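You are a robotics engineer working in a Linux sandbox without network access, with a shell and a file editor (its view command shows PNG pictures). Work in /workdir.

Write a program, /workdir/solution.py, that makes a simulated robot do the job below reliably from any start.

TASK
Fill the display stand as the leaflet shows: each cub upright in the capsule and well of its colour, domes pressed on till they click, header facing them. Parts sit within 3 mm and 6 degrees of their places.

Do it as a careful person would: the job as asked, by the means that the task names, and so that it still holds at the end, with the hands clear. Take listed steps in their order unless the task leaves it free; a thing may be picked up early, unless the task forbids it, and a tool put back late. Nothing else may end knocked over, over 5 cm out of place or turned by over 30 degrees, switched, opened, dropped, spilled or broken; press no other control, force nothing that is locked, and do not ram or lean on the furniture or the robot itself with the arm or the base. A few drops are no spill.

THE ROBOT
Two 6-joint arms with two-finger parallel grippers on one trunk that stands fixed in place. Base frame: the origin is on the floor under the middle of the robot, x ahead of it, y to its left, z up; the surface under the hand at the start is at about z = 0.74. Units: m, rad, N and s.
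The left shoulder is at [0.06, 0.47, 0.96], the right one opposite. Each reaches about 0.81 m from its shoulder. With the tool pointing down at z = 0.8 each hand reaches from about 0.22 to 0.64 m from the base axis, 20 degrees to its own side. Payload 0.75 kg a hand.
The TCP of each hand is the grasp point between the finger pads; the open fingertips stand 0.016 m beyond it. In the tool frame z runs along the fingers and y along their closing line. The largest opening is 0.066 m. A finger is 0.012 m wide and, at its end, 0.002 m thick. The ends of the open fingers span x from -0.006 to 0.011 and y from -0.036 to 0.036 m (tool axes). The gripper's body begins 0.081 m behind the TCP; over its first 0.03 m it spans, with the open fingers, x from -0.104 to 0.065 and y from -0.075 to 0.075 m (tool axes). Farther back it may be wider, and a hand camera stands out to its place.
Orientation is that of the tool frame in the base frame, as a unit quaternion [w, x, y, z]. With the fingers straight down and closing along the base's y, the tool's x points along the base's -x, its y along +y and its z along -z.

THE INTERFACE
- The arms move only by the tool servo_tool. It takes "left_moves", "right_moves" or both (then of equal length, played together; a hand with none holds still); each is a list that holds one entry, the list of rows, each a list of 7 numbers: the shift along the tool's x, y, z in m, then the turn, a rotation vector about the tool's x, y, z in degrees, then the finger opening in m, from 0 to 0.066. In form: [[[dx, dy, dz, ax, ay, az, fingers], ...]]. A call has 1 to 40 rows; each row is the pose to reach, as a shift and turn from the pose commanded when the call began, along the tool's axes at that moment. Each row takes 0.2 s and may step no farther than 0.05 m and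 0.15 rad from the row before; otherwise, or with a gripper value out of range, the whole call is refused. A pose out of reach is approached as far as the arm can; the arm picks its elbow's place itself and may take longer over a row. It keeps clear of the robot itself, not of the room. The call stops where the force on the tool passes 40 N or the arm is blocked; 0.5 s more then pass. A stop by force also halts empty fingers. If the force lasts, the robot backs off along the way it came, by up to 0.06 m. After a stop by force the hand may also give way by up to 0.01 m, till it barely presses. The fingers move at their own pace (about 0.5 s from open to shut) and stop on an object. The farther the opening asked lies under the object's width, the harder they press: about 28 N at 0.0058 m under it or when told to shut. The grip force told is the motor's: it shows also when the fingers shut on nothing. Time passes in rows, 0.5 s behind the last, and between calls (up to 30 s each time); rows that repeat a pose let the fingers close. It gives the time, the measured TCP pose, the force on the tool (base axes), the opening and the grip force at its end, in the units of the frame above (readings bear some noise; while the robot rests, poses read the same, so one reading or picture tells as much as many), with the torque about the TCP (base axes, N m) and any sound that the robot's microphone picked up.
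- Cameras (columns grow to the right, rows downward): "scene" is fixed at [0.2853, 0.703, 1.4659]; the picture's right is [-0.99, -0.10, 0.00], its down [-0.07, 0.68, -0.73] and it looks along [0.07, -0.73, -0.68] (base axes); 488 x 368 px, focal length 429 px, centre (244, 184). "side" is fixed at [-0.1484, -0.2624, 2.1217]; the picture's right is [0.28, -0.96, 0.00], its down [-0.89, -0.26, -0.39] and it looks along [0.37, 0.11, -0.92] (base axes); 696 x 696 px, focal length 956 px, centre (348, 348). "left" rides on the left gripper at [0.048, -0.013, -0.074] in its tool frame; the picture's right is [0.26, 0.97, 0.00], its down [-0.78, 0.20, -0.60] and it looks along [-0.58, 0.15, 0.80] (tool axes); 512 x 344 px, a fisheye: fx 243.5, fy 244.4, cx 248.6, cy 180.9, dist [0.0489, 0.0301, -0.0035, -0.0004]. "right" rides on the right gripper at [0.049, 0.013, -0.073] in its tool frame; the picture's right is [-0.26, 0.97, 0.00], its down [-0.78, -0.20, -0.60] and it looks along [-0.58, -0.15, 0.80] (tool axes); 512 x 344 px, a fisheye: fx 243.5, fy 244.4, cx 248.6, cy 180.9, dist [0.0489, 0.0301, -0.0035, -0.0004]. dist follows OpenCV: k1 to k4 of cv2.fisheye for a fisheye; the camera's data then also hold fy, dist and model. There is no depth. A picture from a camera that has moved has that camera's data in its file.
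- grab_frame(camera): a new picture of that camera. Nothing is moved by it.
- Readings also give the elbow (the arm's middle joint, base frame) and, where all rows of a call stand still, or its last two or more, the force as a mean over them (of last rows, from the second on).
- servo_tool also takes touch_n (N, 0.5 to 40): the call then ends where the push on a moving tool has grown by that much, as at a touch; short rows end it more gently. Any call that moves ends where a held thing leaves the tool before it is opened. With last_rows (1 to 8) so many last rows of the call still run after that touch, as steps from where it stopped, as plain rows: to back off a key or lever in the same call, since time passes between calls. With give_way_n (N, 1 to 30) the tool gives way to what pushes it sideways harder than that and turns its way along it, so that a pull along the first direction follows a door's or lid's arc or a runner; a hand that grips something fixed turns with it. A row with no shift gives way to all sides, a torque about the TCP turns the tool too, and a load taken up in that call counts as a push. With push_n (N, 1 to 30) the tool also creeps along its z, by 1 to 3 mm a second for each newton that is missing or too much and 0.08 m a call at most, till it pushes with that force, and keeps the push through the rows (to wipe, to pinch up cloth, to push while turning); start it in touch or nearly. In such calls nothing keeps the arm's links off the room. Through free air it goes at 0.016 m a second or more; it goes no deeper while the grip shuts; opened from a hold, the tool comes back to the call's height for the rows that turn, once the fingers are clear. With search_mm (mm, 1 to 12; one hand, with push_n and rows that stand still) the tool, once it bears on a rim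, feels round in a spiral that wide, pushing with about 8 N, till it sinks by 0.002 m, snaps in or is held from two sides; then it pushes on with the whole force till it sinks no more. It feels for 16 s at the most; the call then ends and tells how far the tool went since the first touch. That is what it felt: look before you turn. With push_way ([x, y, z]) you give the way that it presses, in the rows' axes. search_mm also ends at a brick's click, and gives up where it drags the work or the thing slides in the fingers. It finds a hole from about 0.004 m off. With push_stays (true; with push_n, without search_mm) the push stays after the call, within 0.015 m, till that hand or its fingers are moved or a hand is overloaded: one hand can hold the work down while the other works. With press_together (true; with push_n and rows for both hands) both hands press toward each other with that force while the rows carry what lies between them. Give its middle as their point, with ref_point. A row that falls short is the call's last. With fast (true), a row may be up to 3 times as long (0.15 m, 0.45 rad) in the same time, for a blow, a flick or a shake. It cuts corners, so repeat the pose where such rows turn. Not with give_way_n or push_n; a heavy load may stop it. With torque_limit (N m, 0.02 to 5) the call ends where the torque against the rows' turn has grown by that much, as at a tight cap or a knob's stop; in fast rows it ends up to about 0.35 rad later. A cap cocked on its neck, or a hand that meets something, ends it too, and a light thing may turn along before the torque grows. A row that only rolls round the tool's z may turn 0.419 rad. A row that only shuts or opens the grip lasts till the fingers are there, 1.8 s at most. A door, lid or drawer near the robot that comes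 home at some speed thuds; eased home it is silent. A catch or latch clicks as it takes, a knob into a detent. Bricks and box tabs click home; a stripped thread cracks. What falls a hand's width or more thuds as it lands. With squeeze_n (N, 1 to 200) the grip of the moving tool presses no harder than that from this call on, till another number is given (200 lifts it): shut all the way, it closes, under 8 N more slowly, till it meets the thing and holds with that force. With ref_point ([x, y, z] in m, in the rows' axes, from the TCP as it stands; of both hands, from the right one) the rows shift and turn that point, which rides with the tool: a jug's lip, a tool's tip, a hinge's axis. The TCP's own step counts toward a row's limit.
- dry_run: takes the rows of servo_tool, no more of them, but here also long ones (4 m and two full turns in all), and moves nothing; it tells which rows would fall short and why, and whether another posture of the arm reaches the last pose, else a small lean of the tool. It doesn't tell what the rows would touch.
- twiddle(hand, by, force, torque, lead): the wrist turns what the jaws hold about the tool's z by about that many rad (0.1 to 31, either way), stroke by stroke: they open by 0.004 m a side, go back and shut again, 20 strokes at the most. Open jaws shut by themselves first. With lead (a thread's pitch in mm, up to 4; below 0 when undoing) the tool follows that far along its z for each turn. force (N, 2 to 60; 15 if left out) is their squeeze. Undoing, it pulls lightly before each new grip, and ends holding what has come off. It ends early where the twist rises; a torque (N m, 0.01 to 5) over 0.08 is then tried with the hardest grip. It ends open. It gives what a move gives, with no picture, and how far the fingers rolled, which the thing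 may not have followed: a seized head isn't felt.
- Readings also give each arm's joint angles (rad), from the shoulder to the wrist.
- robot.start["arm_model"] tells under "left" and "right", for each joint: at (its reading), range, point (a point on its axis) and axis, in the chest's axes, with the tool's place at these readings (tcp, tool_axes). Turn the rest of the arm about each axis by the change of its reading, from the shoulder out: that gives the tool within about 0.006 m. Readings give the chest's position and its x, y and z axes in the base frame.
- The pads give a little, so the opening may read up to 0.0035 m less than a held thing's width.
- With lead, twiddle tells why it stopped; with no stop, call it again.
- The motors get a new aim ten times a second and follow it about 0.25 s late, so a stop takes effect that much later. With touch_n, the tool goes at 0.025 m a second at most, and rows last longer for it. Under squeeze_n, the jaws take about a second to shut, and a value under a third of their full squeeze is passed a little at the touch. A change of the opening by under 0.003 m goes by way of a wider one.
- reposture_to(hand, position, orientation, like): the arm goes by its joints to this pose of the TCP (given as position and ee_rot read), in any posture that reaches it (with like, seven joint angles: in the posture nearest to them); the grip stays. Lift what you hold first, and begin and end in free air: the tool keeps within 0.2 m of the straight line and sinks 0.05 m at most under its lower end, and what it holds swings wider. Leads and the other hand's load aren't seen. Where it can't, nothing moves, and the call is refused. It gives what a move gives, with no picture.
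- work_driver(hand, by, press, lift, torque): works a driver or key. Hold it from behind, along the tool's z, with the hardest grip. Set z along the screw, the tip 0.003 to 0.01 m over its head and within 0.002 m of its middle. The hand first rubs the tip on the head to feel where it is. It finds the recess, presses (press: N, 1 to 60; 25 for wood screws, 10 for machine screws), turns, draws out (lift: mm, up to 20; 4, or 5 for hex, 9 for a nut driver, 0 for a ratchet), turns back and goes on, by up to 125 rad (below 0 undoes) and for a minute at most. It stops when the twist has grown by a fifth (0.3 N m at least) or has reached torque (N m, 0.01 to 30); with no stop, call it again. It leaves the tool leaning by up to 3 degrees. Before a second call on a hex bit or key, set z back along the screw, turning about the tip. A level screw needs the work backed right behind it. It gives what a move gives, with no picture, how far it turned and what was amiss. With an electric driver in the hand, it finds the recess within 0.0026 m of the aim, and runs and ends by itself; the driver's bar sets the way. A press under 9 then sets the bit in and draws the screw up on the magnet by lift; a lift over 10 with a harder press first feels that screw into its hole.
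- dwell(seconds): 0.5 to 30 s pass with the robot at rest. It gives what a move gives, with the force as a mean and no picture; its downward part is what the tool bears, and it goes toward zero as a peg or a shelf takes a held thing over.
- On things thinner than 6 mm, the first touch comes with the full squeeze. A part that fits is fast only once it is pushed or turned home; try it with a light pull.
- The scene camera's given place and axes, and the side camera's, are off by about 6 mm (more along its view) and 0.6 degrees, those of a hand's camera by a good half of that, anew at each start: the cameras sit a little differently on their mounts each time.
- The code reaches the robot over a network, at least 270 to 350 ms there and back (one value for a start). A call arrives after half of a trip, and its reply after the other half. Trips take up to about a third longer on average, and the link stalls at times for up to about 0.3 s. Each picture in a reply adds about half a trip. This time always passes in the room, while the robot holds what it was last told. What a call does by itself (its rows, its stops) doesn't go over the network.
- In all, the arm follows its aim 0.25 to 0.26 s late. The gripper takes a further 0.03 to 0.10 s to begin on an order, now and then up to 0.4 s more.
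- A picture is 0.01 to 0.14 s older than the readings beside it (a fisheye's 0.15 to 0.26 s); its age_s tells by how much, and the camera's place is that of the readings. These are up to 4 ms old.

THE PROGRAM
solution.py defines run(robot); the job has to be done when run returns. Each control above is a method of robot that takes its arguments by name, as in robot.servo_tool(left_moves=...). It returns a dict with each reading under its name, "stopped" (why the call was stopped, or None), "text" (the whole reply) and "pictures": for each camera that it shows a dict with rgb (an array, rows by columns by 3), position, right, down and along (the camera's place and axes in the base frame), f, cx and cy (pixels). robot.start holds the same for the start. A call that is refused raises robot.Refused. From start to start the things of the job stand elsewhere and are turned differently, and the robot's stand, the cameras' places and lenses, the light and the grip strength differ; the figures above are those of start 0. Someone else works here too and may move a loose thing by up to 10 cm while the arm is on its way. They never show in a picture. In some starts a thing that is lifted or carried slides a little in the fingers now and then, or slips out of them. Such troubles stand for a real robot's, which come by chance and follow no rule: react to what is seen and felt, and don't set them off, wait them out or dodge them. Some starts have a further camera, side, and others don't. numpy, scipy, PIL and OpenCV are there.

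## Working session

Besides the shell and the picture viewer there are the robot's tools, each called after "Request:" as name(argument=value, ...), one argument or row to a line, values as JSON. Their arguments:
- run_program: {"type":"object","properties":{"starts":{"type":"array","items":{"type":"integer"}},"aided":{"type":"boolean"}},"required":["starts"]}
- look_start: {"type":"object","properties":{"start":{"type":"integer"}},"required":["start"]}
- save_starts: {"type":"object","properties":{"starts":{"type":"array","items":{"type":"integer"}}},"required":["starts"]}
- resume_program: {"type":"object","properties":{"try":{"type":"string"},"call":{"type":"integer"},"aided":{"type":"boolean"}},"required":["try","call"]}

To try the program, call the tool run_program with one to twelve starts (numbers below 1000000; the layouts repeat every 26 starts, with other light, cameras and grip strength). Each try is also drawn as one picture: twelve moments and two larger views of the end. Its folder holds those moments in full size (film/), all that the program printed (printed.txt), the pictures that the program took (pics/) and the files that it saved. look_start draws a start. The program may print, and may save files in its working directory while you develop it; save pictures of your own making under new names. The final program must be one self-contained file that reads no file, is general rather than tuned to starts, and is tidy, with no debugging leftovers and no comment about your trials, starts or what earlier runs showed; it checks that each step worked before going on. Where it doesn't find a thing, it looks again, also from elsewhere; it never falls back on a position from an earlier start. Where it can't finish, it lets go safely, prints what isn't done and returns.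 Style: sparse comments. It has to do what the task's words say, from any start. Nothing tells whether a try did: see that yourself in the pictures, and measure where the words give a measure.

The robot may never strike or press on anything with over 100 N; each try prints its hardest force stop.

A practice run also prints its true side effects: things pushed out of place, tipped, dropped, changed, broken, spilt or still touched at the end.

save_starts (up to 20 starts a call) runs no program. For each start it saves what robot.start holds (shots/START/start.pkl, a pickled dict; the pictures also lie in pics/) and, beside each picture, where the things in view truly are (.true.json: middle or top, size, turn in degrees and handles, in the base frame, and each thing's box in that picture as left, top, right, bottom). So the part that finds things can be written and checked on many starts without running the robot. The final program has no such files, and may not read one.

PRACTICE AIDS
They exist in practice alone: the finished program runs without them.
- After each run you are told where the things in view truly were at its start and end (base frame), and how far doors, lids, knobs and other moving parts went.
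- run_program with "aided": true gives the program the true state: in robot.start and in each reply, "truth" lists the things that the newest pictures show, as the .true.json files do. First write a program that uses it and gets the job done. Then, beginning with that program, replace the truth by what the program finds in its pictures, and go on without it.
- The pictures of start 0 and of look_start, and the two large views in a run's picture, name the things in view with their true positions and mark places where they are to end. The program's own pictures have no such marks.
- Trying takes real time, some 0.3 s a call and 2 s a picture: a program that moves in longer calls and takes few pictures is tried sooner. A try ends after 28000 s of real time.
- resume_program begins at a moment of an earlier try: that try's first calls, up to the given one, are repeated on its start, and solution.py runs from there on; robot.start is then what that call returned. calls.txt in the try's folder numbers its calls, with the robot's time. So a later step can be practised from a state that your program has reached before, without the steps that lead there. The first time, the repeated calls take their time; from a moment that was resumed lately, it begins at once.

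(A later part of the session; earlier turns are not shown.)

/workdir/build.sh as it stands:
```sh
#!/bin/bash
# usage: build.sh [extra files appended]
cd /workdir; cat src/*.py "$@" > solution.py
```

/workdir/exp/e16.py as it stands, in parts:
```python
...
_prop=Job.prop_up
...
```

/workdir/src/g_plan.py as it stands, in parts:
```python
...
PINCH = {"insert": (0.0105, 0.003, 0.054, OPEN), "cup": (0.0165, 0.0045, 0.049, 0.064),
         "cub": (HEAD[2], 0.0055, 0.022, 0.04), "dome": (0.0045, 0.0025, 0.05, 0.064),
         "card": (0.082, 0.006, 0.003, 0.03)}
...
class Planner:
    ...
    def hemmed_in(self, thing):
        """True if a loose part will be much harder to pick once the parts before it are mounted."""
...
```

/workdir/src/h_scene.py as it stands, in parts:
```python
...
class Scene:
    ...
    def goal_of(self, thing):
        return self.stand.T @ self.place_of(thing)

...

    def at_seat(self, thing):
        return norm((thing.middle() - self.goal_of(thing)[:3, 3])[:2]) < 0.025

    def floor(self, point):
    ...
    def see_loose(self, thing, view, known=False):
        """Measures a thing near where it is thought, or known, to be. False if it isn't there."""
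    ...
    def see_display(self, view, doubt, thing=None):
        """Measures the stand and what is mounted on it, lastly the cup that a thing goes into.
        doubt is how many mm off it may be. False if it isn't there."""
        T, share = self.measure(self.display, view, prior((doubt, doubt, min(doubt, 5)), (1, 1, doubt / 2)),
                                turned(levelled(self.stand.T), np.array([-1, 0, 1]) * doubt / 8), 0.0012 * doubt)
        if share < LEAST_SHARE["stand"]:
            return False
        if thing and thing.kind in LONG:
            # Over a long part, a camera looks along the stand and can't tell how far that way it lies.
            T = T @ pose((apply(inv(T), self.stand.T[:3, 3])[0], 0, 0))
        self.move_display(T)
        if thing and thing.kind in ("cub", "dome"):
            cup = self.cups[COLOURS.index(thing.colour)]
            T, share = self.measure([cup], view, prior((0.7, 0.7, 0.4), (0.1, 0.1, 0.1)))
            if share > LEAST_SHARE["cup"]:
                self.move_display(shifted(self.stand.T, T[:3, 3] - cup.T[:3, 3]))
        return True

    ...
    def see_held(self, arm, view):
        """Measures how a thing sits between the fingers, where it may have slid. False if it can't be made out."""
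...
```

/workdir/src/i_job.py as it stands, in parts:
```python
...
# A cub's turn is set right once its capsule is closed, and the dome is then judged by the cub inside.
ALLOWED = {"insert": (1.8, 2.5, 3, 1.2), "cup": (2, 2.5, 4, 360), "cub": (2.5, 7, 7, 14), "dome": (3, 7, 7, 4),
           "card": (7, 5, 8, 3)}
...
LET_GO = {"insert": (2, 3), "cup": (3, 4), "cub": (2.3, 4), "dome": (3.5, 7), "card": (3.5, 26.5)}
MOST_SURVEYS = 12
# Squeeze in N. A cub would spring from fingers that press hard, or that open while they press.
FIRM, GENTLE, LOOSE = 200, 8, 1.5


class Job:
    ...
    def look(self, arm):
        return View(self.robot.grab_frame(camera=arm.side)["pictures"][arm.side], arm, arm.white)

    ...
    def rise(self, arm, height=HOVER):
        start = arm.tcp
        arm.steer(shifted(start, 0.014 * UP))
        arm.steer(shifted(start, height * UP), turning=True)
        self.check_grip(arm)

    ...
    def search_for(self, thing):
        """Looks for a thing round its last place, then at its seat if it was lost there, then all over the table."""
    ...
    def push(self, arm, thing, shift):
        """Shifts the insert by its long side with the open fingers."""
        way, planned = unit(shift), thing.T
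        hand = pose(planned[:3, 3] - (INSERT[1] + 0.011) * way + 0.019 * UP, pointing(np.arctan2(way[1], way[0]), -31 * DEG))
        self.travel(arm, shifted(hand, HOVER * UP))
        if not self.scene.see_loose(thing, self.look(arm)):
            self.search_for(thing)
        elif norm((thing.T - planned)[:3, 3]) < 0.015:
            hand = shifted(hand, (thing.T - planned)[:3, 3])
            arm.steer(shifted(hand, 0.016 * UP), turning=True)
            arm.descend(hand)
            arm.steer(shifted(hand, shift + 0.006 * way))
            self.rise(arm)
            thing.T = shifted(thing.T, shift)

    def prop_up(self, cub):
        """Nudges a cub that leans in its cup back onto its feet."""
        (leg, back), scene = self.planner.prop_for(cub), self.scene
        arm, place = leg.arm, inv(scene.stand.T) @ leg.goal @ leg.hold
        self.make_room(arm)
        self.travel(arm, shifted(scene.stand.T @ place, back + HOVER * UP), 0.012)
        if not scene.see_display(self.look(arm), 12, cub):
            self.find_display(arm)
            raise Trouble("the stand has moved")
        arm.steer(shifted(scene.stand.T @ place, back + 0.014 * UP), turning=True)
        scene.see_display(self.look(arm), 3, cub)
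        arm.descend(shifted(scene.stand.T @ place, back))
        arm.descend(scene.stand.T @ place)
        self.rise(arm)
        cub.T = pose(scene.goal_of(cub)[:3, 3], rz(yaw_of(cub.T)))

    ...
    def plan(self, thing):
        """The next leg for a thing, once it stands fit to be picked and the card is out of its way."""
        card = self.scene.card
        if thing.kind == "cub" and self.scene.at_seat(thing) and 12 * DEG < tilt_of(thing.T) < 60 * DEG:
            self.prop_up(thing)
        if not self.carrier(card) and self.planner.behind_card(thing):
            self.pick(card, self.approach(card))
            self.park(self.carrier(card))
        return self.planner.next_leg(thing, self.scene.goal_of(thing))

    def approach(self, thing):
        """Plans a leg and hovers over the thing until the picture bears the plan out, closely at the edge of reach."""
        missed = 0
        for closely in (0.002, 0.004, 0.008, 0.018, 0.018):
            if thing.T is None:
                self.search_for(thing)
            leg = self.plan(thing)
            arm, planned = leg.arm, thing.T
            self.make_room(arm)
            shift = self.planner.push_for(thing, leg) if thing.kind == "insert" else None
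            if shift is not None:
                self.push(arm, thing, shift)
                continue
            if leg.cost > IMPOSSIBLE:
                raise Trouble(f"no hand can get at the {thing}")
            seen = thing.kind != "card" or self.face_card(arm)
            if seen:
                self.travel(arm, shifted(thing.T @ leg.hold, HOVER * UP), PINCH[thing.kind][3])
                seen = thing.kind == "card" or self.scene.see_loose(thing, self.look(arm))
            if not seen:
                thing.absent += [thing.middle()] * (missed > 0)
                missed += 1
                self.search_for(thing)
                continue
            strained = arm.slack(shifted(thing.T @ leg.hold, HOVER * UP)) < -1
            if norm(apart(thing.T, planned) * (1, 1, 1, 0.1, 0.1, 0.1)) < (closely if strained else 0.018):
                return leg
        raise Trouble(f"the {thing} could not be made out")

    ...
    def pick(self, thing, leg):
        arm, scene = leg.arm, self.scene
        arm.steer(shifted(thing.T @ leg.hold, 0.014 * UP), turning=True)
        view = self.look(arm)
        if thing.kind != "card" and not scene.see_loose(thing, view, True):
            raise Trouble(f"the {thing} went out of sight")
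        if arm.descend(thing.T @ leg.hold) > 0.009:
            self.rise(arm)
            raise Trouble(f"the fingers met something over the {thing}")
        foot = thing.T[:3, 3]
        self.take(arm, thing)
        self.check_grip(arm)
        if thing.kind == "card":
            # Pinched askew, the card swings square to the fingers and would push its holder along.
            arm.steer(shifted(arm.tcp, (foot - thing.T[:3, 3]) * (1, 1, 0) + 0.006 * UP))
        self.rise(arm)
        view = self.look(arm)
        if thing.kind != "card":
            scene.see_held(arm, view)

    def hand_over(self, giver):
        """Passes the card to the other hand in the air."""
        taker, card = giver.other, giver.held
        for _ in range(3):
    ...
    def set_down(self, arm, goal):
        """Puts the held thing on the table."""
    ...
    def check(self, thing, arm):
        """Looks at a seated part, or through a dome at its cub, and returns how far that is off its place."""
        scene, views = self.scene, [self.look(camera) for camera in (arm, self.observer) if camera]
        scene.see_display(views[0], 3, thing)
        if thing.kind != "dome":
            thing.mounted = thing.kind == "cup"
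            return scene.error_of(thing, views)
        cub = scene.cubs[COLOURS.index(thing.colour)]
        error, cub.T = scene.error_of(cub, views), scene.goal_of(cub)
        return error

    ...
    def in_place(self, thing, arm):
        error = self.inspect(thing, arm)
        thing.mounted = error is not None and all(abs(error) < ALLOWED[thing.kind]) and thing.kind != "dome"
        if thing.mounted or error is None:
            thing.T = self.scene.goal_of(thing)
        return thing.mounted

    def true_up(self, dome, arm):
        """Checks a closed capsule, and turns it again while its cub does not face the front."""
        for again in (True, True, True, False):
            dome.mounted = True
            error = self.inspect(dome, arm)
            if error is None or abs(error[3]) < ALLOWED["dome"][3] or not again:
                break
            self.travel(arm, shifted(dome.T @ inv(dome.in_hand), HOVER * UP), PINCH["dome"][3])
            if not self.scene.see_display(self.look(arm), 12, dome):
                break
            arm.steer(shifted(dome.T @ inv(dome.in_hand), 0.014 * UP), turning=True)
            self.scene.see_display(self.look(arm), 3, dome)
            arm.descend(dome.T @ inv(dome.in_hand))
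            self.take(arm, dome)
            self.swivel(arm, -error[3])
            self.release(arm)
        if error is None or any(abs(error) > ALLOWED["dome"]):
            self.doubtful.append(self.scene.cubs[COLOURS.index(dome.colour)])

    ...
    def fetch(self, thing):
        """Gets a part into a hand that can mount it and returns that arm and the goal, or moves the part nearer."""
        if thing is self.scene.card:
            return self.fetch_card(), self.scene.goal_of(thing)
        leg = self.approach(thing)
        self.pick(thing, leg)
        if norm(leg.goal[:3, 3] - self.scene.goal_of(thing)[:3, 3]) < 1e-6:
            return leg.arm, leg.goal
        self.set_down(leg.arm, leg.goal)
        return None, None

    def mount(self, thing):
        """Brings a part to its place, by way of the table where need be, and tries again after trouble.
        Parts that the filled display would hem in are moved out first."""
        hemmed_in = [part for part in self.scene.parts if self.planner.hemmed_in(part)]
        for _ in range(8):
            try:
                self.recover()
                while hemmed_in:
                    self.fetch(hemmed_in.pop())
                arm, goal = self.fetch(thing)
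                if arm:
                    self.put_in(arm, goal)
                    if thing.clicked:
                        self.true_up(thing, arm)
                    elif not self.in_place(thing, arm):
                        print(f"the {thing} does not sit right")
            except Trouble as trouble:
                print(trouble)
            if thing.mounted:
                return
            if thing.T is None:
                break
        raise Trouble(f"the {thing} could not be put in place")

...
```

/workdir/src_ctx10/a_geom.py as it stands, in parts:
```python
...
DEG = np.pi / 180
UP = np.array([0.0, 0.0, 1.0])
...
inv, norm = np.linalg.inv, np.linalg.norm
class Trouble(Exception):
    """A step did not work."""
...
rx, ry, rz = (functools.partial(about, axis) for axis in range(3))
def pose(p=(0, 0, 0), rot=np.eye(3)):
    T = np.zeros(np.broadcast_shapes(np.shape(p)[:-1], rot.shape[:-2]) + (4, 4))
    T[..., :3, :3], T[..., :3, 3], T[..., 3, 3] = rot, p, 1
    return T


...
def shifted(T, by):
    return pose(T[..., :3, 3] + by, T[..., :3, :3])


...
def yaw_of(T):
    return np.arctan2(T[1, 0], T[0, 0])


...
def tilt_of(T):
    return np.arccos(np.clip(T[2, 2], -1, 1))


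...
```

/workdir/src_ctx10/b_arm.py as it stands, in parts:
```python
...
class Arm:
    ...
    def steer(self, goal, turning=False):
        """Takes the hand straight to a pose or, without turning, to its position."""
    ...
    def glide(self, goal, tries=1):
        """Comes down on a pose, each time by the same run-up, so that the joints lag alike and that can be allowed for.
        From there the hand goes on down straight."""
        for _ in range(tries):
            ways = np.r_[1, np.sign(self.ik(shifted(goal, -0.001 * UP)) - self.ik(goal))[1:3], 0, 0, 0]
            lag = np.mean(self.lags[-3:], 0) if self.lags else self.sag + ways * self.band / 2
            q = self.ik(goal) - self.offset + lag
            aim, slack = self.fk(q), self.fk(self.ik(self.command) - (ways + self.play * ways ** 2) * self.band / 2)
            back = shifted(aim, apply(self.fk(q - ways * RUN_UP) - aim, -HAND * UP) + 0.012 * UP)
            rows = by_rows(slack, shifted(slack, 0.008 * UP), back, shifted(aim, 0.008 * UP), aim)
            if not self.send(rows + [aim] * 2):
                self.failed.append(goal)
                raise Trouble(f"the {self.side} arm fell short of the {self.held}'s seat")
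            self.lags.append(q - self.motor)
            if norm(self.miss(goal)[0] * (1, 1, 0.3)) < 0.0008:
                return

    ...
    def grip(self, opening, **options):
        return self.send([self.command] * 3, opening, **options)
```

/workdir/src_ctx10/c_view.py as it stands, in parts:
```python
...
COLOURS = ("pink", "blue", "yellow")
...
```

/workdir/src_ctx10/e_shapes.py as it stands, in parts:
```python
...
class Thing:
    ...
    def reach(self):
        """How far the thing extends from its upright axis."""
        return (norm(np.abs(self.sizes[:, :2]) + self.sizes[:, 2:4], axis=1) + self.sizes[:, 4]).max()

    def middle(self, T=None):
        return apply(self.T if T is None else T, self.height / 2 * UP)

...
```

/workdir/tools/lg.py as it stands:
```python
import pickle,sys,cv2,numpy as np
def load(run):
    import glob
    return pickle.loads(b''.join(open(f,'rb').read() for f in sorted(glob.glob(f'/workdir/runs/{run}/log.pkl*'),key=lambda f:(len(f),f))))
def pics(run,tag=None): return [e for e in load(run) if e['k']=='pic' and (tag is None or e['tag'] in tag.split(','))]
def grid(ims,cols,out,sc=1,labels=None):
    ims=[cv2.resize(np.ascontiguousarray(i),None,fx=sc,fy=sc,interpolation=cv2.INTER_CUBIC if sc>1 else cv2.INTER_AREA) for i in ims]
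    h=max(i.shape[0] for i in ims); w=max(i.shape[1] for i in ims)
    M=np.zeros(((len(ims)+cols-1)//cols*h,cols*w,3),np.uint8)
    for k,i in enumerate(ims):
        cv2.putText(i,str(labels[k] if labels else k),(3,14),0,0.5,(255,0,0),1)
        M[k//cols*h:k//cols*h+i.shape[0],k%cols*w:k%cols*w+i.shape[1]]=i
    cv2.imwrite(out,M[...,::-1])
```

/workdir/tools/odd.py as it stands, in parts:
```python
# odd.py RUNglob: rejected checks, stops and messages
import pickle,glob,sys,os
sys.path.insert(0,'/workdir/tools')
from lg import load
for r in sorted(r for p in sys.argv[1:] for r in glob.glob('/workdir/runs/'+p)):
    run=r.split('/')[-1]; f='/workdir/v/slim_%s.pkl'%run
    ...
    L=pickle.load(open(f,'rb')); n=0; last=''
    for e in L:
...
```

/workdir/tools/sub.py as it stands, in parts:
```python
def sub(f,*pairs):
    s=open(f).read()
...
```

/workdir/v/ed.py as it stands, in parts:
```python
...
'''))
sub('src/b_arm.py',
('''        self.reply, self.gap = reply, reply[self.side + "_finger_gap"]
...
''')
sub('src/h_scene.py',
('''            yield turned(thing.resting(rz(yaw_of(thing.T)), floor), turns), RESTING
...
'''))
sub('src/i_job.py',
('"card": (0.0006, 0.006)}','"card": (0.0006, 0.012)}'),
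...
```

```bash
cd /workdir && cp -r src src_ctx11 && cat tools/sub.py && cat exp/e16.py && cat exp/e11.py && cat > /tmp/p1.py <<'EOF'
import sys; sys.path.insert(0,'tools')
from sub import *
sub('src/i_job.py',
 ('"cub": (2.5, 7, 7, 14)', '"cub": (2.5, 7, 7, 28)'),
 ('''        """Nudges a cub that leans in its cup back onto its feet."""''',
  '''        """Nudges a cub that leans in its cup back onto its feet. True if it then stands in place."""'''),
 ('''        self.rise(arm)
        cub.T = pose(scene.goal_of(cub)[:3, 3], rz(yaw_of(cub.T)))
''', '''        self.rise(arm)
        arm.grip(PINCH["cub"][3])
        return self.in_place(cub, arm)
'''),
 ('''        """The next leg for a thing, once it stands fit to be picked and the card is out of its way."""
        card = self.scene.card
        if thing.kind == "cub" and self.scene.at_seat(thing) and 12 * DEG < tilt_of(thing.T) < 60 * DEG:
            self.prop_up(thing)
''', '''        """The next leg for a thing, once the card is out of its way."""
        card = self.scene.card
'''),
 ('''        """Plans a leg and hovers over the thing until the picture bears the plan out, closely at the edge of reach."""''',
  '''        """Plans a leg and hovers over the thing until the picture bears the plan out, closely at the edge of reach.
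        None if a nudge has put it in place instead."""'''),
 ('''                self.search_for(thing)
            leg = self.plan(thing)
''', '''                self.search_for(thing)
            if self.scene.in_cup(thing) and 12 * DEG < tilt_of(thing.T) < 42 * DEG and self.prop_up(thing):
                return None
            leg = self.plan(thing)
'''),
 ('''        arm, scene = leg.arm, self.scene
        arm.steer(shifted(thing.T @ leg.hold, 0.014 * UP), turning=True)
        view = self.look(arm)
        if thing.kind != "card" and not scene.see_loose(thing, view, True):
            raise Trouble(f"the {thing} went out of sight")
''', '''        arm, scene, in_cup = leg.arm, self.scene, self.scene.in_cup(thing)
        arm.steer(shifted(thing.T @ leg.hold, 0.014 * UP), turning=True)
        view = self.look(arm)
        if thing.kind != "card" and not scene.see_loose(thing, view, True):
            raise Trouble(f"the {thing} went out of sight")
        if in_cup:
            arm.grip(WITHIN_LIP)
'''),
 ('''        if thing.kind != "card":
            scene.see_held(arm, view)

    def hand_over''', '''        if thing.kind != "card":
            scene.see_held(arm, view)
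        if in_cup and not self.in_place(scene.matching("cup", thing), arm):
            raise Trouble(f"the {thing} has upset its cup")

    def hand_over'''),
 ('''        cub = scene.cubs[COLOURS.index(thing.colour)]
''', '''        cub = scene.matching("cub", thing)
'''),
 ('self.scene.cubs[COLOURS.index(dome.colour)]', 'self.scene.matching("cub", dome)'),
 ('''        leg = self.approach(thing)
        self.pick(thing, leg)
        if norm(leg.goal[:3, 3] - self.scene.goal_of(thing)[:3, 3]) < 1e-6:
            return leg.arm, leg.goal
        self.set_down(leg.arm, leg.goal)
        return None, None
''', '''        leg = self.approach(thing)
        if leg:
            self.pick(thing, leg)
            if norm(leg.goal[:3, 3] - self.scene.goal_of(thing)[:3, 3]) < 1e-6:
                return leg.arm, leg.goal
            self.set_down(leg.arm, leg.goal)
        return None, None
'''),
 ('''                    self.fetch(hemmed_in.pop())
''', '''                    self.fetch(hemmed_in.pop())
                if thing.kind == "cub" and not self.scene.matching("cup", thing).mounted:
                    self.mount(self.scene.matching("cup", thing))
'''),
 ('''MOST_SURVEYS = 12
''', '''MOST_SURVEYS = 12
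# The opening with which the fingers still fit into a cup.
WITHIN_LIP = 0.0285
'''),
)
sub('src/h_scene.py',
 ('''    def at_seat(self, thing):
        return norm((thing.middle() - self.goal_of(thing)[:3, 3])[:2]) < 0.025
''', '''    def matching(self, kind, thing):
        return next(part for part in self.parts if (part.kind, part.colour) == (kind, thing.colour))

    def at_seat(self, thing):
        return norm((thing.middle() - self.goal_of(thing)[:3, 3])[:2]) < 0.025

    def in_cup(self, thing):
        return thing.kind == "cub" and self.at_seat(thing) and self.matching("cup", thing).mounted
'''),
 ('cup = self.cups[COLOURS.index(thing.colour)]', 'cup = self.matching("cup", thing)'),
)
EOF
python3 /tmp/p1.py && grep -n "cubs\|domes" src/*.py | head; cat tools/mk.sh; ls runs 2>/dev/null | tail -5; ls
```

```text
def sub(f,*pairs):
    s=open(f).read()
    for a,b in pairs:
        assert s.count(a)==1,(f,a,s.count(a))
        s=s.replace(a,b)
    open(f,'w').write(s)
def between(f,a,b,new):
    s=open(f).read(); i=s.index(a); j=s.index(b,i) if b else len(s)
    open(f,'w').write(s[:i]+new+s[j:])
_mount=Job.mount
_rng=np.random.default_rng(int(time.time()))
def tip(self,cub):
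    S=self.scene; a=_rng.uniform(0,2*np.pi); way=np.array([np.cos(a),np.sin(a),0]); seat=S.goal_of(cub)
    goal=pose(seat[:3,3]-0.004*way+0.013*UP,rz(np.arctan2(way[0],-way[1]))); back=-0.02*way
    leg=self.planner.best_leg(cub,*(self.planner.ends(cub,T,self.planner.blocks(cub,seat)) for T in (shifted(goal,back),goal)),goal)
    arm,place=leg.arm,inv(S.stand.T)@goal@leg.hold
    self.make_room(arm); self.travel(arm,shifted(S.stand.T@place,back+HOVER*UP),0.008); S.see_display(self.look(arm),12,cub)
    arm.steer(shifted(S.stand.T@place,back+.014*UP),turning=True); arm.descend(shifted(S.stand.T@place,back)); arm.descend(S.stand.T@place); self.rise(arm)
    arm.grip(0.04); print('tipped',cub,'%.0f'%(wrap(a-yaw_of(seat))/DEG)); return self.in_place(cub,arm)
def mount(self,thing):
    _mount(self,thing)
    if thing.kind=='cub' and not tip(self,thing): _mount(self,thing)
Job.mount=mount
_prop=Job.prop_up
def prop_up(self,cub): print('prop %.0f'%(tilt_of(cub.T)/DEG),self.robot.n); _prop(self,cub)
Job.prop_up=prop_up
_run=run
def run(robot): logged(_run,robot)
_run=run
def run(robot): logged(_run,robot)
src/a_geom.py:1:"""Fills the capsule display stand: insert, cups, cubs, domes and header card, in the leaflet's order."""
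src/h_scene.py:23:        self.cups, self.cubs, self.domes = ([Thing(kind, colour) for colour in COLOURS] for kind in SEAT)
src/h_scene.py:25:        self.parts = [self.insert, *self.cups, *self.cubs, *self.domes, self.card]
#!/bin/bash
# mk.sh layouts: mock on two cores
export OMP_NUM_THREADS=1; cd /workdir; a=(); b=(); k=0
for i in "$@"; do if ((k++%2)); then b+=($i); else a+=($i); fi; done
python3 tools/mock.py "${a[@]}" > v/o1.txt 2>&1 & python3 tools/mock.py "${b[@]}" > v/o2.txt 2>&1; wait; cat v/o1.txt v/o2.txt | grep -v '^done$' | uniq -c | cut -c6-260
037_start46
038_start27
038_start28
038_start29
038_start32
build.sh
exp
pics
runs
shots
solution.py
src
src_ctx10
src_ctx11
src_ctx3
src_ctx4
src_ctx5
src_ctx6
src_ctx7
src_ctx8
src_ctx9
start0
tools
v
```

```bash
cd /workdir && export OMP_NUM_THREADS=1 && python3 tools/odd.py '038*' 2>&1 | cut -c1-220 | head -70; nproc
```

```text
038_start27 189 tipped pink cub 26 
038_start27 192 prop 23 192 
038_start27 280 tipped blue cub 2 
038_start27 284 prop 19 284 
038_start27 365 tipped yellow cub -167 
038_start28 198 tipped pink cub 58 
038_start28 256 tipped blue cub 72 
038_start28 259 prop 25 259 
038_start28 366 tipped yellow cub 167 
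038_start28 370 prop 19 370 
038_start28 401 the stand was not found 
038_start28 558 the yellow dome does not sit right  2.8  0.   1.7 -2.2]
038_start28 571 the yellow dome went out of sight 
038_start28 584 the yellow dome could not be made out 
038_start28 617 the yellow dome does not sit right  4.8  0.   1.3 -4.2]
038_start28 622 the yellow dome went out of sight 
038_start28 673 the yellow dome does not sit right  4.9  0.   1.6 -2.8]
038_start28 685 the yellow dome could not be made out 
038_start28 731 the yellow dome does not sit right 4.7 0.  1.3 1.6]
038_start28 731 the yellow dome could not be put in place 
038_start28 732 not done: yellow dome, card 
038_start29 99 ['line_up', 'glide', 'glide'] stopped in row 7 (left hand): the held thing left the tool; the comman None
038_start29 99 the left arm fell short of the insert's seat 
038_start29 310 tipped pink cub 6 
038_start29 311 prop 12 311 
038_start29 378 the pink cub does not sit right 0.]
038_start29 380 prop 49 380 
038_start29 519 tipped blue cub -22 
038_start29 520 prop 18 520 
038_start29 636 tipped yellow cub 169 
038_start29 640 prop 25 640 
038_start32 226 tipped pink cub 97 
038_start32 275 tipped blue cub -17 
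038_start32 323 tipped yellow cub 164 
038_start32 328 prop 26 328 
038_start32 340 prop 48 340 
038_start32 355 prop 46 355 
038_start32 377 ['pick', 'take', 'grip'] stopped in row 1 (left hand): the held thing left the tool; the comman None
1
```

```bash
cd /workdir && python3 - <<'EOF'
import sys; sys.path.insert(0,'tools')
from sub import *
sub('exp/e16.py',("self.robot.n); _prop(self,cub)","self.robot.n); return _prop(self,cub)"))
sub('src/b_arm.py',("arm fell short of the {self.held}'s seat","arm was stopped over the {self.held}'s seat"))
sub('src/h_scene.py',("self.cups, self.cubs, self.domes = (","self.cups, cubs, domes = ("),("*self.cups, *self.cubs, *self.domes, self.card]","*self.cups, *cubs, *domes, self.card]"))
EOF
grep -n "\.cubs\|\.domes" tools/*.py exp/hooks.py exp/e1[1-6].py | cut -c1-150
```

```text
tools/through.py:11:        dome=S.things[P[k-1]['held']]; cub=S.cubs[COLOURS.index(dome.colour)]
```

```bash
cd /workdir && ./build.sh exp/hooks.py exp/e16.py && cat tools/mock.py | head -70 && tools/mk.sh 0 4 22 9
```

```text
# mock.py layouts...: runs the job on a perfect kinematic robot with true poses in place of pictures
exec(open('/workdir/tools/lib.py').read())
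exec(open('/workdir/exp/truth_things.py').read())
import time,traceback,os,copy
def note(*a): pass
class Refused(Exception): pass
def full_truth(i):
    T=truth(i); names={t['name'] for t in T}
    for f in glob.glob('/workdir/runs/*_start*/log.pkl'):
        r=f.split('/')[-2]
        if int(r[:3])>=12 and int(r.split('start')[1])%26==i%26 and not {'leaflet','cub tray','capsule tray'}<=names:
            for t in alltruth(r):
                if t['name'] not in names: T.append(t); names.add(t['name'])
    return T
class Mock:
    Refused=Refused
    def __init__(s,i):
        s.start=start(i); s.arms={h:Arm(s,h) for h in('left','right')}; s.gap={h:OPEN for h in s.arms}; s.held={h:None for h in s.arms}; s.n=0; s.rows=0; s.worst={}
        f='/workdir/v/truth%d.pkl'%i
        if not os.path.exists(f): pickle.dump(full_truth(i),open(f,'wb'))
        s.tt=pickle.load(open(f,'rb')); s.world=things_from(s.tt)
        for t in s.world:
            if t.kind=='cub' and [u for u in s.tt if u['name']==str(t)][0]['tilt']>45: t.T=t.resting(rz(yaw_of(t.T))@rx(-83*DEG),TABLE)
    def grab_frame(s,camera): s.n+=1; return {'pictures':{camera:None}}
    def servo_tool(s,**k):
        s.n+=1; text=''; heard=None
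        for h,a in s.arms.items():
            if h+'_moves' not in k: continue
            rows=np.array(k[h+'_moves'][0]); T0=a.command; s.rows+=len(rows)
            d=np.diff(np.r_[np.zeros((1,7)),rows],axis=0)
            assert len(rows)<=40 and norm(d[:,:3],axis=1).max()<=.05 and norm(d[:,3:6],axis=1).max()<=8.6
            for r in rows:
                a.command=T0@twist(np.r_[r[:3],r[3:6]*DEG]); a.motor=a.ik(a.command)
                if norm((a.fk(a.motor)-a.command)[:3,3])>.004: text='out of reach'
                (os.environ.get('SL') and a.slack(a.command)<-1.1 and print('slack',h,[f.name for f in traceback.extract_stack()][-7:-2],a.motor.round(1))); s.worst['slack']=min(s.worst.get('slack',9),float(a.slack(a.command)))
                arms_near(s)
                if s.held[h]: s.held[h][0].T=a.command@s.held[h][1]
            if text: a.command=a.fk(a.motor)
            o=rows[-1,6]
            if s.held[h] and o>s.gap[h]:
                t=s.held[h][0]; s.held[h]=None; t.T=shifted(t.T,(0.003 if t.lowest(t.T)>TABLE+.002 else TABLE-t.lowest(t.T))*UP)
            if not s.held[h]:
                s.gap[h]=o
                for t in s.world:
                    if t.kind in PINCH and o==0:
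                        p=apply(inv(t.T)@a.command,(0.003,0,0.012))-PINCH[t.kind][0]*UP
                        if t.kind in('card','insert'): p[0]=max(abs(p[0])-.1,0)
                        if norm(p)<.008: s.held={k:None if v and v[0] is t else v for k,v in s.held.items()}; s.held[h]=(t,squared(inv(a.command)@t.T) if t.kind=='card' else inv(a.command)@t.T); s.gap[h]=PINCH[t.kind][2]-.001; break
            if s.held[h] and s.held[h][0].kind=='dome' and any(c.kind=='cup' and norm((c.T-s.held[h][0].T)[:3,3])<.018 for c in s.world): heard='snap'
        o={'stopped':None,'text':text,'heard':heard}
        for h,a in s.arms.items():
            o.update({h+'_joint angles':np.insert(a.motor*a.mirror,2,0),h+'_position':a.fk(a.motor)[:3,3],h+'_finger_gap':s.gap[h],h+'_force':[0,0,0]})
        return o
    def true(s,th):
        same=[t for t in s.world if t.kind==th.kind and t.colour in('',th.colour)]
        if th.T is None:
            same=[t for t in same if not any(o.kind==th.kind and o.T is not None and norm((o.T-t.T)[:2,3])<.01 for o in s.job.scene.things)]
            return same[0] if same else None
        return min(same,key=lambda t:norm((t.T-th.T)[:3,3]))
class DummyView:
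    def __init__(s,p,arm=None,white=None): s.white=None; s.arm=arm; s.pose=arm and arm.tcp@arm.mount
View=DummyView; find_mount=lambda *a:None; calibrate=lambda *a:None; Scene.ends_fit=lambda s,v:True
EDGES={3:.28,4:.28,22:.28,9:.28,17:.28,25:.18,16:.18,1:.18}
class Chart:
    def __init__(s,v): pass
    def near_edge(s): return EDGES.get(i%26,.28 if min(t['centre'][0] for t in R.tt)>.3 else .23)
Arm.band=property(lambda s:np.full(6,1e-5))
Arm.command_for=lambda s,w,rot:pose(s.command[:3]@s.tip-rot@s.tip[:3]+w,rot)
def find(s,chart,things,near=None):
    for t in things: t.T=None
 1 0 n 411 slack 0.98 bcubL4 ycubL23 ycubL7 legs 15 32s -22/0 -22/0 -22/0 -22/0 75/90 -30/90 -30/0
 1 22 n 456 slack -0.64 insR6 ycupR6 pcubL9 pcubR5 bcubL12 bcubR9 ycubL29 ycubL9 ydomR7 carL14 passl99 legs 18 30s -22/0 15/0 -22/0 -38/10 45/90 -38/90
 1 4 n 416 slack 0.03 pcupR4 pcubL14 bdomR5 ydomR4 carL7 passl99 legs 16 31s -38/50 -22/0 -15/0 -22/0
 1 9 n 371 slack -0.51 pcubR20 ycubL4 carL27 passl99 legs 14 22s 53/30 -22/0 -38/0 -22/0 -22/0
```

Request:
run_program(
  starts=[28,29,33],
  aided=true,
)

```text
start 28: the program ran to its end; ended at 2393 s after 985 calls; force stops 0; side effects: display cub yellow on the floor; picture: runs/039_start28/film.png
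truly, at the start (base frame, m): display stand middle [0.506, -0.041, 0.759], turned -80.0 degrees; well insert middle [0.351, -0.062, 0.747], turned -116.0 degrees; header card middle [0.57, 0.261, 0.801], turned -79.0 degrees; pink capsule cup middle [0.34, -0.464, 0.751], turned 71.0 degrees; pink cub middle [0.326, 0.082, 0.758], turned 153.0 degrees; blue capsule cup middle [0.438, -0.354, 0.755], turned 103.0 degrees; blue cub middle [0.419, 0.203, 0.762], turned -82.0 degrees; yellow capsule cup middle [0.278, -0.337, 0.751], turned -167.0 degrees; yellow cub middle [0.305, 0.198, 0.758], turned -46.0 degrees; capsule dome middle [0.282, -0.236, 0.755], turned -129.0 degrees; capsule dome middle [0.409, -0.265, 0.759], turned 113.0 degrees; capsule dome middle [0.527, -0.354, 0.759], turned -91.0 degrees; capsule tray middle [0.452, -0.315, 0.748], turned -91.0 degrees; cub tray middle [0.401, 0.22, 0.748], turned -87.0 degrees; card holder middle [0.569, 0.261, 0.752], turned -79.0 degrees; leaflet middle [0.74, -0.115, 0.873], turned -101.0 degrees
truly, at the end (base frame, m): display stand middle [0.506, -0.043, 0.759], turned -80.0 degrees; well insert middle [0.495, -0.045, 0.755], turned -80.0 degrees; header card middle [0.57, 0.261, 0.801], turned -79.0 degrees; pink capsule cup middle [0.483, 0.022, 0.765], turned 26.0 degrees; pink cub middle [0.482, 0.022, 0.776], turned -82.0 degrees; blue capsule cup middle [0.495, -0.045, 0.765], turned -110.0 degrees; blue cub middle [0.494, -0.045, 0.776], turned -80.0 degrees; yellow capsule cup middle [0.362, -0.169, 0.751], turned -49.0 degrees; yellow cub middle [0.196, -0.38, 0.009], turned -75.0 degrees; capsule dome middle [0.282, -0.236, 0.755], turned -129.0 degrees; capsule dome middle [0.409, -0.265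, 0.759], turned 113.0 degrees; capsule dome middle [0.527, -0.354, 0.759], turned -91.0 degrees; road wheel middle [0.405, 0.599, 0.751], turned -90.0 degrees; drive gear middle [0.472, 0.595, 0.757], turned 30.0 degrees; gear tray middle [0.44, 0.655, 0.748], turned -90.0 degrees; capsule tray middle [0.452, -0.315, 0.748], turned -91.0 degrees
tipped pink cub -69
tipped blue cub 170
prop 22 263
the yellow cub does not sit right
prop 28 417
looking over the table again would not help
the yellow cub could not be put in place
not done: yellow cub, pink dome, blue dome, yellow dome, card
calls 985 cpu 270 t 2392.0 MB 622

start 29: the program ran to its end; ended at 1511 s after 652 calls; force stops 0; side effects: display dome pink on the floor; picture: runs/039_start29/film.png
truly, at the start (base frame, m): display stand middle [0.523, 0.003, 0.759], turned -81.0 degrees; well insert middle [0.343, 0.042, 0.747], turned 95.0 degrees; header card middle [0.589, 0.323, 0.801], turned -106.0 degrees; pink capsule cup middle [0.637, -0.357, 0.751], turned -26.0 degrees; pink cub middle [0.418, -0.075, 0.758], turned 96.0 degrees; blue capsule cup middle [0.644, -0.101, 0.751], turned -85.0 degrees; blue cub middle [0.342, 0.364, 0.758], turned 161.0 degrees; yellow capsule cup middle [0.327, -0.225, 0.751], turned -16.0 degrees; yellow cub middle [0.415, 0.07, 0.758], turned -146.0 degrees; capsule dome middle [0.316, -0.311, 0.755], turned 67.0 degrees; capsule dome middle [0.519, -0.379, 0.755], turned 51.0 degrees; capsule dome middle [0.454, -0.217, 0.759], turned -108.0 degrees; capsule tray middle [0.49, -0.25, 0.748], turned -90.0 degrees; cub tray middle [0.47, 0.3, 0.748], turned -90.0 degrees; card holder middle [0.588, 0.324, 0.752], turned -106.0 degrees
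truly, at the end (base frame, m): display stand middle [0.526, 0.002, 0.759], turned -81.0 degrees; well insert middle [0.515, 0.0, 0.755], turned -81.0 degrees; header card middle [0.589, 0.323, 0.801], turned -106.0 degrees; pink capsule cup middle [0.504, 0.067, 0.765], turned 57.0 degrees; pink cub middle [0.503, 0.066, 0.776], turned -81.0 degrees; blue capsule cup middle [0.515, 0.0, 0.765], turned -46.0 degrees; blue cub middle [0.514, 0.0, 0.776], turned -81.0 degrees; yellow capsule cup middle [0.526, -0.067, 0.765], turned 145.0 degrees; yellow cub middle [0.525, -0.067, 0.776], turned -77.0 degrees; capsule dome middle [-0.364, -0.472, 0.015], turned -140.0 degrees; capsule dome middle [0.504, 0.067, 0.787], turned 23.0 degrees; capsule dome middle [0.515, 0.0, 0.787], turned -139.0 degrees; road wheel middle [0.455, 0.699, 0.751], turned -90.0 degrees; cub tray middle [0.47, 0.3, 0.748], turned -90.0 degrees; drive gear middle [0.522, 0.695, 0.757], turned 30.0 degrees; capsule tray middle [0.49, -0.248, 0.748], turned -89.0 degrees
the insert is not in the left hand
tipped pink cub -11
tipped blue cub 86
prop 22 313
tipped yellow cub -66
the blue dome is not in the right hand
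the yellow dome was not found
the yellow dome could not be put in place
not done: yellow dome, card
calls 652 cpu 116 t 1510.2 MB 556

start 33: the program ran to its end; ended at 2381 s after 996 calls; force stops 0; side effects: none; picture: runs/039_start33/film.png
truly, at the start (base frame, m): display stand middle [0.43, -0.146, 0.759], turned 89.0 degrees; well insert middle [0.327, -0.074, 0.747], turned -83.0 degrees; header card middle [0.566, 0.074, 0.801], turned -95.0 degrees; pink capsule cup middle [0.389, -0.33, 0.756], turned -73.0 degrees; pink cub middle [0.527, -0.071, 0.758], turned 18.0 degrees; blue capsule cup middle [0.497, -0.535, 0.751], turned 121.0 degrees; blue cub middle [0.394, 0.165, 0.762], turned 99.0 degrees; yellow capsule cup middle [0.561, -0.223, 0.751], turned -162.0 degrees; yellow cub middle [0.484, 0.04, 0.758], turned 46.0 degrees; capsule dome middle [0.296, -0.237, 0.755], turned 57.0 degrees; capsule dome middle [0.44, -0.438, 0.759], turned -90.0 degrees; capsule dome middle [0.368, -0.401, 0.759], turned 170.0 degrees; capsule tray middle [0.44, -0.4, 0.748], turned -90.0 degrees; cub tray middle [0.421, 0.18, 0.748], turned -84.0 degrees; card holder middle [0.565, 0.074, 0.752], turned -95.0 degrees
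truly, at the end (base frame, m): display stand middle [0.439, -0.136, 0.759], turned 87.0 degrees; well insert middle [0.45, -0.137, 0.755], turned 87.0 degrees; header card middle [0.566, 0.074, 0.801], turned -95.0 degrees; pink capsule cup middle [0.446, -0.204, 0.765], turned 14.0 degrees; pink cub middle [0.446, -0.204, 0.776], turned 89.0 degrees; blue capsule cup middle [0.352, -0.42, 0.755], turned -1.0 degrees; blue cub middle [0.452, -0.139, 0.772], turned 81.0 degrees; yellow capsule cup middle [0.454, -0.069, 0.765], turned -93.0 degrees; yellow cub middle [0.454, -0.068, 0.776], turned 94.0 degrees; capsule dome middle [0.296, -0.237, 0.755], turned 57.0 degrees; capsule dome middle [0.448, -0.136, 0.778], turned -62.0 degrees; capsule dome middle [0.446, -0.204, 0.787], turned 1.0 degrees; road wheel middle [0.405, 0.549, 0.751], turned -90.0 degrees; capsule tray middle [0.44, -0.4, 0.748], turned -90.0 degrees; gear tray middle [0.44, 0.605, 0.748], turned -90.0 degrees; drive gear middle [0.472, 0.545, 0.757], turned 30.0 degrees
tipped pink cub -106
prop 24 199
prop 23 213
tipped blue cub 24
prop 24 292
tipped yellow cub -154
prop 27 634
prop 32 651
the yellow cub is not in the right hand
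the blue dome does not sit right
the blue dome went out of sight
the blue dome went out of sight
the blue dome does not sit right
the blue dome went out of sight
the blue dome is not in the right hand
the blue dome is not in the right hand
the right arm was stopped over the blue dome's seat
the blue dome could not be put in place
not done: blue dome, yellow dome, card
calls 996 cpu 225 t 2380.7 MB 493
```

```bash
cd /workdir && export OMP_NUM_THREADS=1 && python3 tools/odd.py '039*' 2>&1 | cut -c1-200 | head -70; cat tools/trace.py; cat tools/flow.py
```

```text
039_start28 210 tipped pink cub -69 
039_start28 259 tipped blue cub 170 
039_start28 263 prop 22 263 
039_start28 415 the yellow cub does not sit right 0.]
039_start28 417 prop 28 417 
039_start28 539 ['survey', 'travel', 'follow']  thud, thud
039_start28 985 looking over the table again would not help 
039_start28 985 the yellow cub could not be put in place 
039_start28 985 not done: yellow cub, pink dome, blue dome, yellow 
039_start29 54 ['set_down', 'travel', 'follow'] stopped in row 9 (left hand): the held thing left the tool; the comman None
039_start29 55 the insert is not in the left hand 
039_start29 270 tipped pink cub -11 
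039_start29 310 tipped blue cub 86 
039_start29 313 prop 22 313 
039_start29 376 tipped yellow cub -66 
039_start29 436 ['bring_over', 'travel', 'follow'] stopped in row 9 (right hand): the held thing left the tool; the comma thud
039_start29 437 the blue dome is not in the right hand 
039_start29 652 the yellow dome was not found 
039_start29 652 the yellow dome could not be put in place 
039_start29 652 not done: yellow dome, card 
039_start33 195 tipped pink cub -106 
039_start33 199 prop 24 199 
039_start33 213 prop 23 213 
039_start33 289 tipped blue cub 24 
039_start33 292 prop 24 292 
039_start33 485 ['approach', 'travel', 'follow']  thud, thud
039_start33 629 tipped yellow cub -154 
039_start33 634 prop 27 634 
039_start33 651 prop 32 651 
039_start33 684 ['set_down', 'travel', 'follow'] stopped in row 14 (right hand): the held thing left the tool; the comm None
039_start33 685 the yellow cub is not in the right hand 
039_start33 841 the blue dome does not sit right  4.1  0.3  1.3 -2.4]
039_start33 845 the blue dome went out of sight 
039_start33 852 the blue dome went out of sight 
039_start33 899 the blue dome does not sit right 0.]
039_start33 903 the blue dome went out of sight 
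039_start33 917 the blue dome is not in the right hand 
039_start33 959 the blue dome is not in the right hand 
039_start33 985 ['line_up', 'glide', 'glide'] stopped in row 5 (right hand): the held thing left the tool; the comma None
039_start33 985 the right arm was stopped over the blue dome's sea 
039_start33 985 the blue dome could not be put in place 
039_start33 996 not done: blue dome, yellow dome, card 
# trace.py RUN from to colour: true cub and cup against the stand, on changes
exec(open('/workdir/tools/lib.py').read())
L=pickle.load(open('/workdir/v/slim_%s.pkl'%sys.argv[1],'rb')); a,b=map(int,sys.argv[2:4]); c=sys.argv[4]; K={}; last=None; n=0
for e in L:
    n=e.get('n',n)
    if e['k']=='pic': K.update({t['name']:t for t in e['truth'] or []})
    if not a<=n<=b: continue
    if e['k']=='note' and not e['text'].startswith('capsule'): print('  ',n,e['text'][:60])
    if e['k']=='pic':
        S=tT(K['display stand'],.74); w=inv(S@pose(well(c)+(0,-.0112,0))); cub,cup=K[c+' cub'],K[c+' capsule cup']
        x=np.r_[1000*apply(w,cub['centre'])-(0,0,36),cub['tilt'],wrap((cub['yaw']-K['display stand']['yaw'])*DEG)/DEG,1000*apply(w,cup['centre'])-(0,0,25),cup['tilt'],1000*S[:2,3]]
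        if last is None or abs(x-last[0]).max()>2.5 or e['tag']!=last[1] and e['tag'] in('prop_up','pick'): print(n,e['h'][0],e['tag'][:8],'cub %.0f %.0f %.0f t%.0f y%.0f | cup %.0f %.0f %.0f t%.0f | st %.0f %.0f'%tuple(x)); last=x,e['tag']
# flow.py RUN from to: who made the calls, run-length coded
exec(open('/workdir/tools/lib.py').read())
L=load(sys.argv[1]); a,b=map(int,sys.argv[2:4]); out=[]; n=0
for e in L:
    n=e.get('n',n)
    if not a<=n<=b: continue
    w=None
    if e['k']=='send': w=e['h'][0]+':'+[x for x in e['who'] if x not in('steer','settle','descend','unload','follow','grip','nudge','<lambda>')+()][-1] if any(x not in('steer','settle','descend','unload','follow','grip','nudge') for x in e['who']) else None
    if e['k']=='note': w='"'+e['text'][:50]+'"'
    if w and (not out or out[-1][1]!=w): out.append((n,w))
print(' '.join('%d %s'%o for o in out))
```

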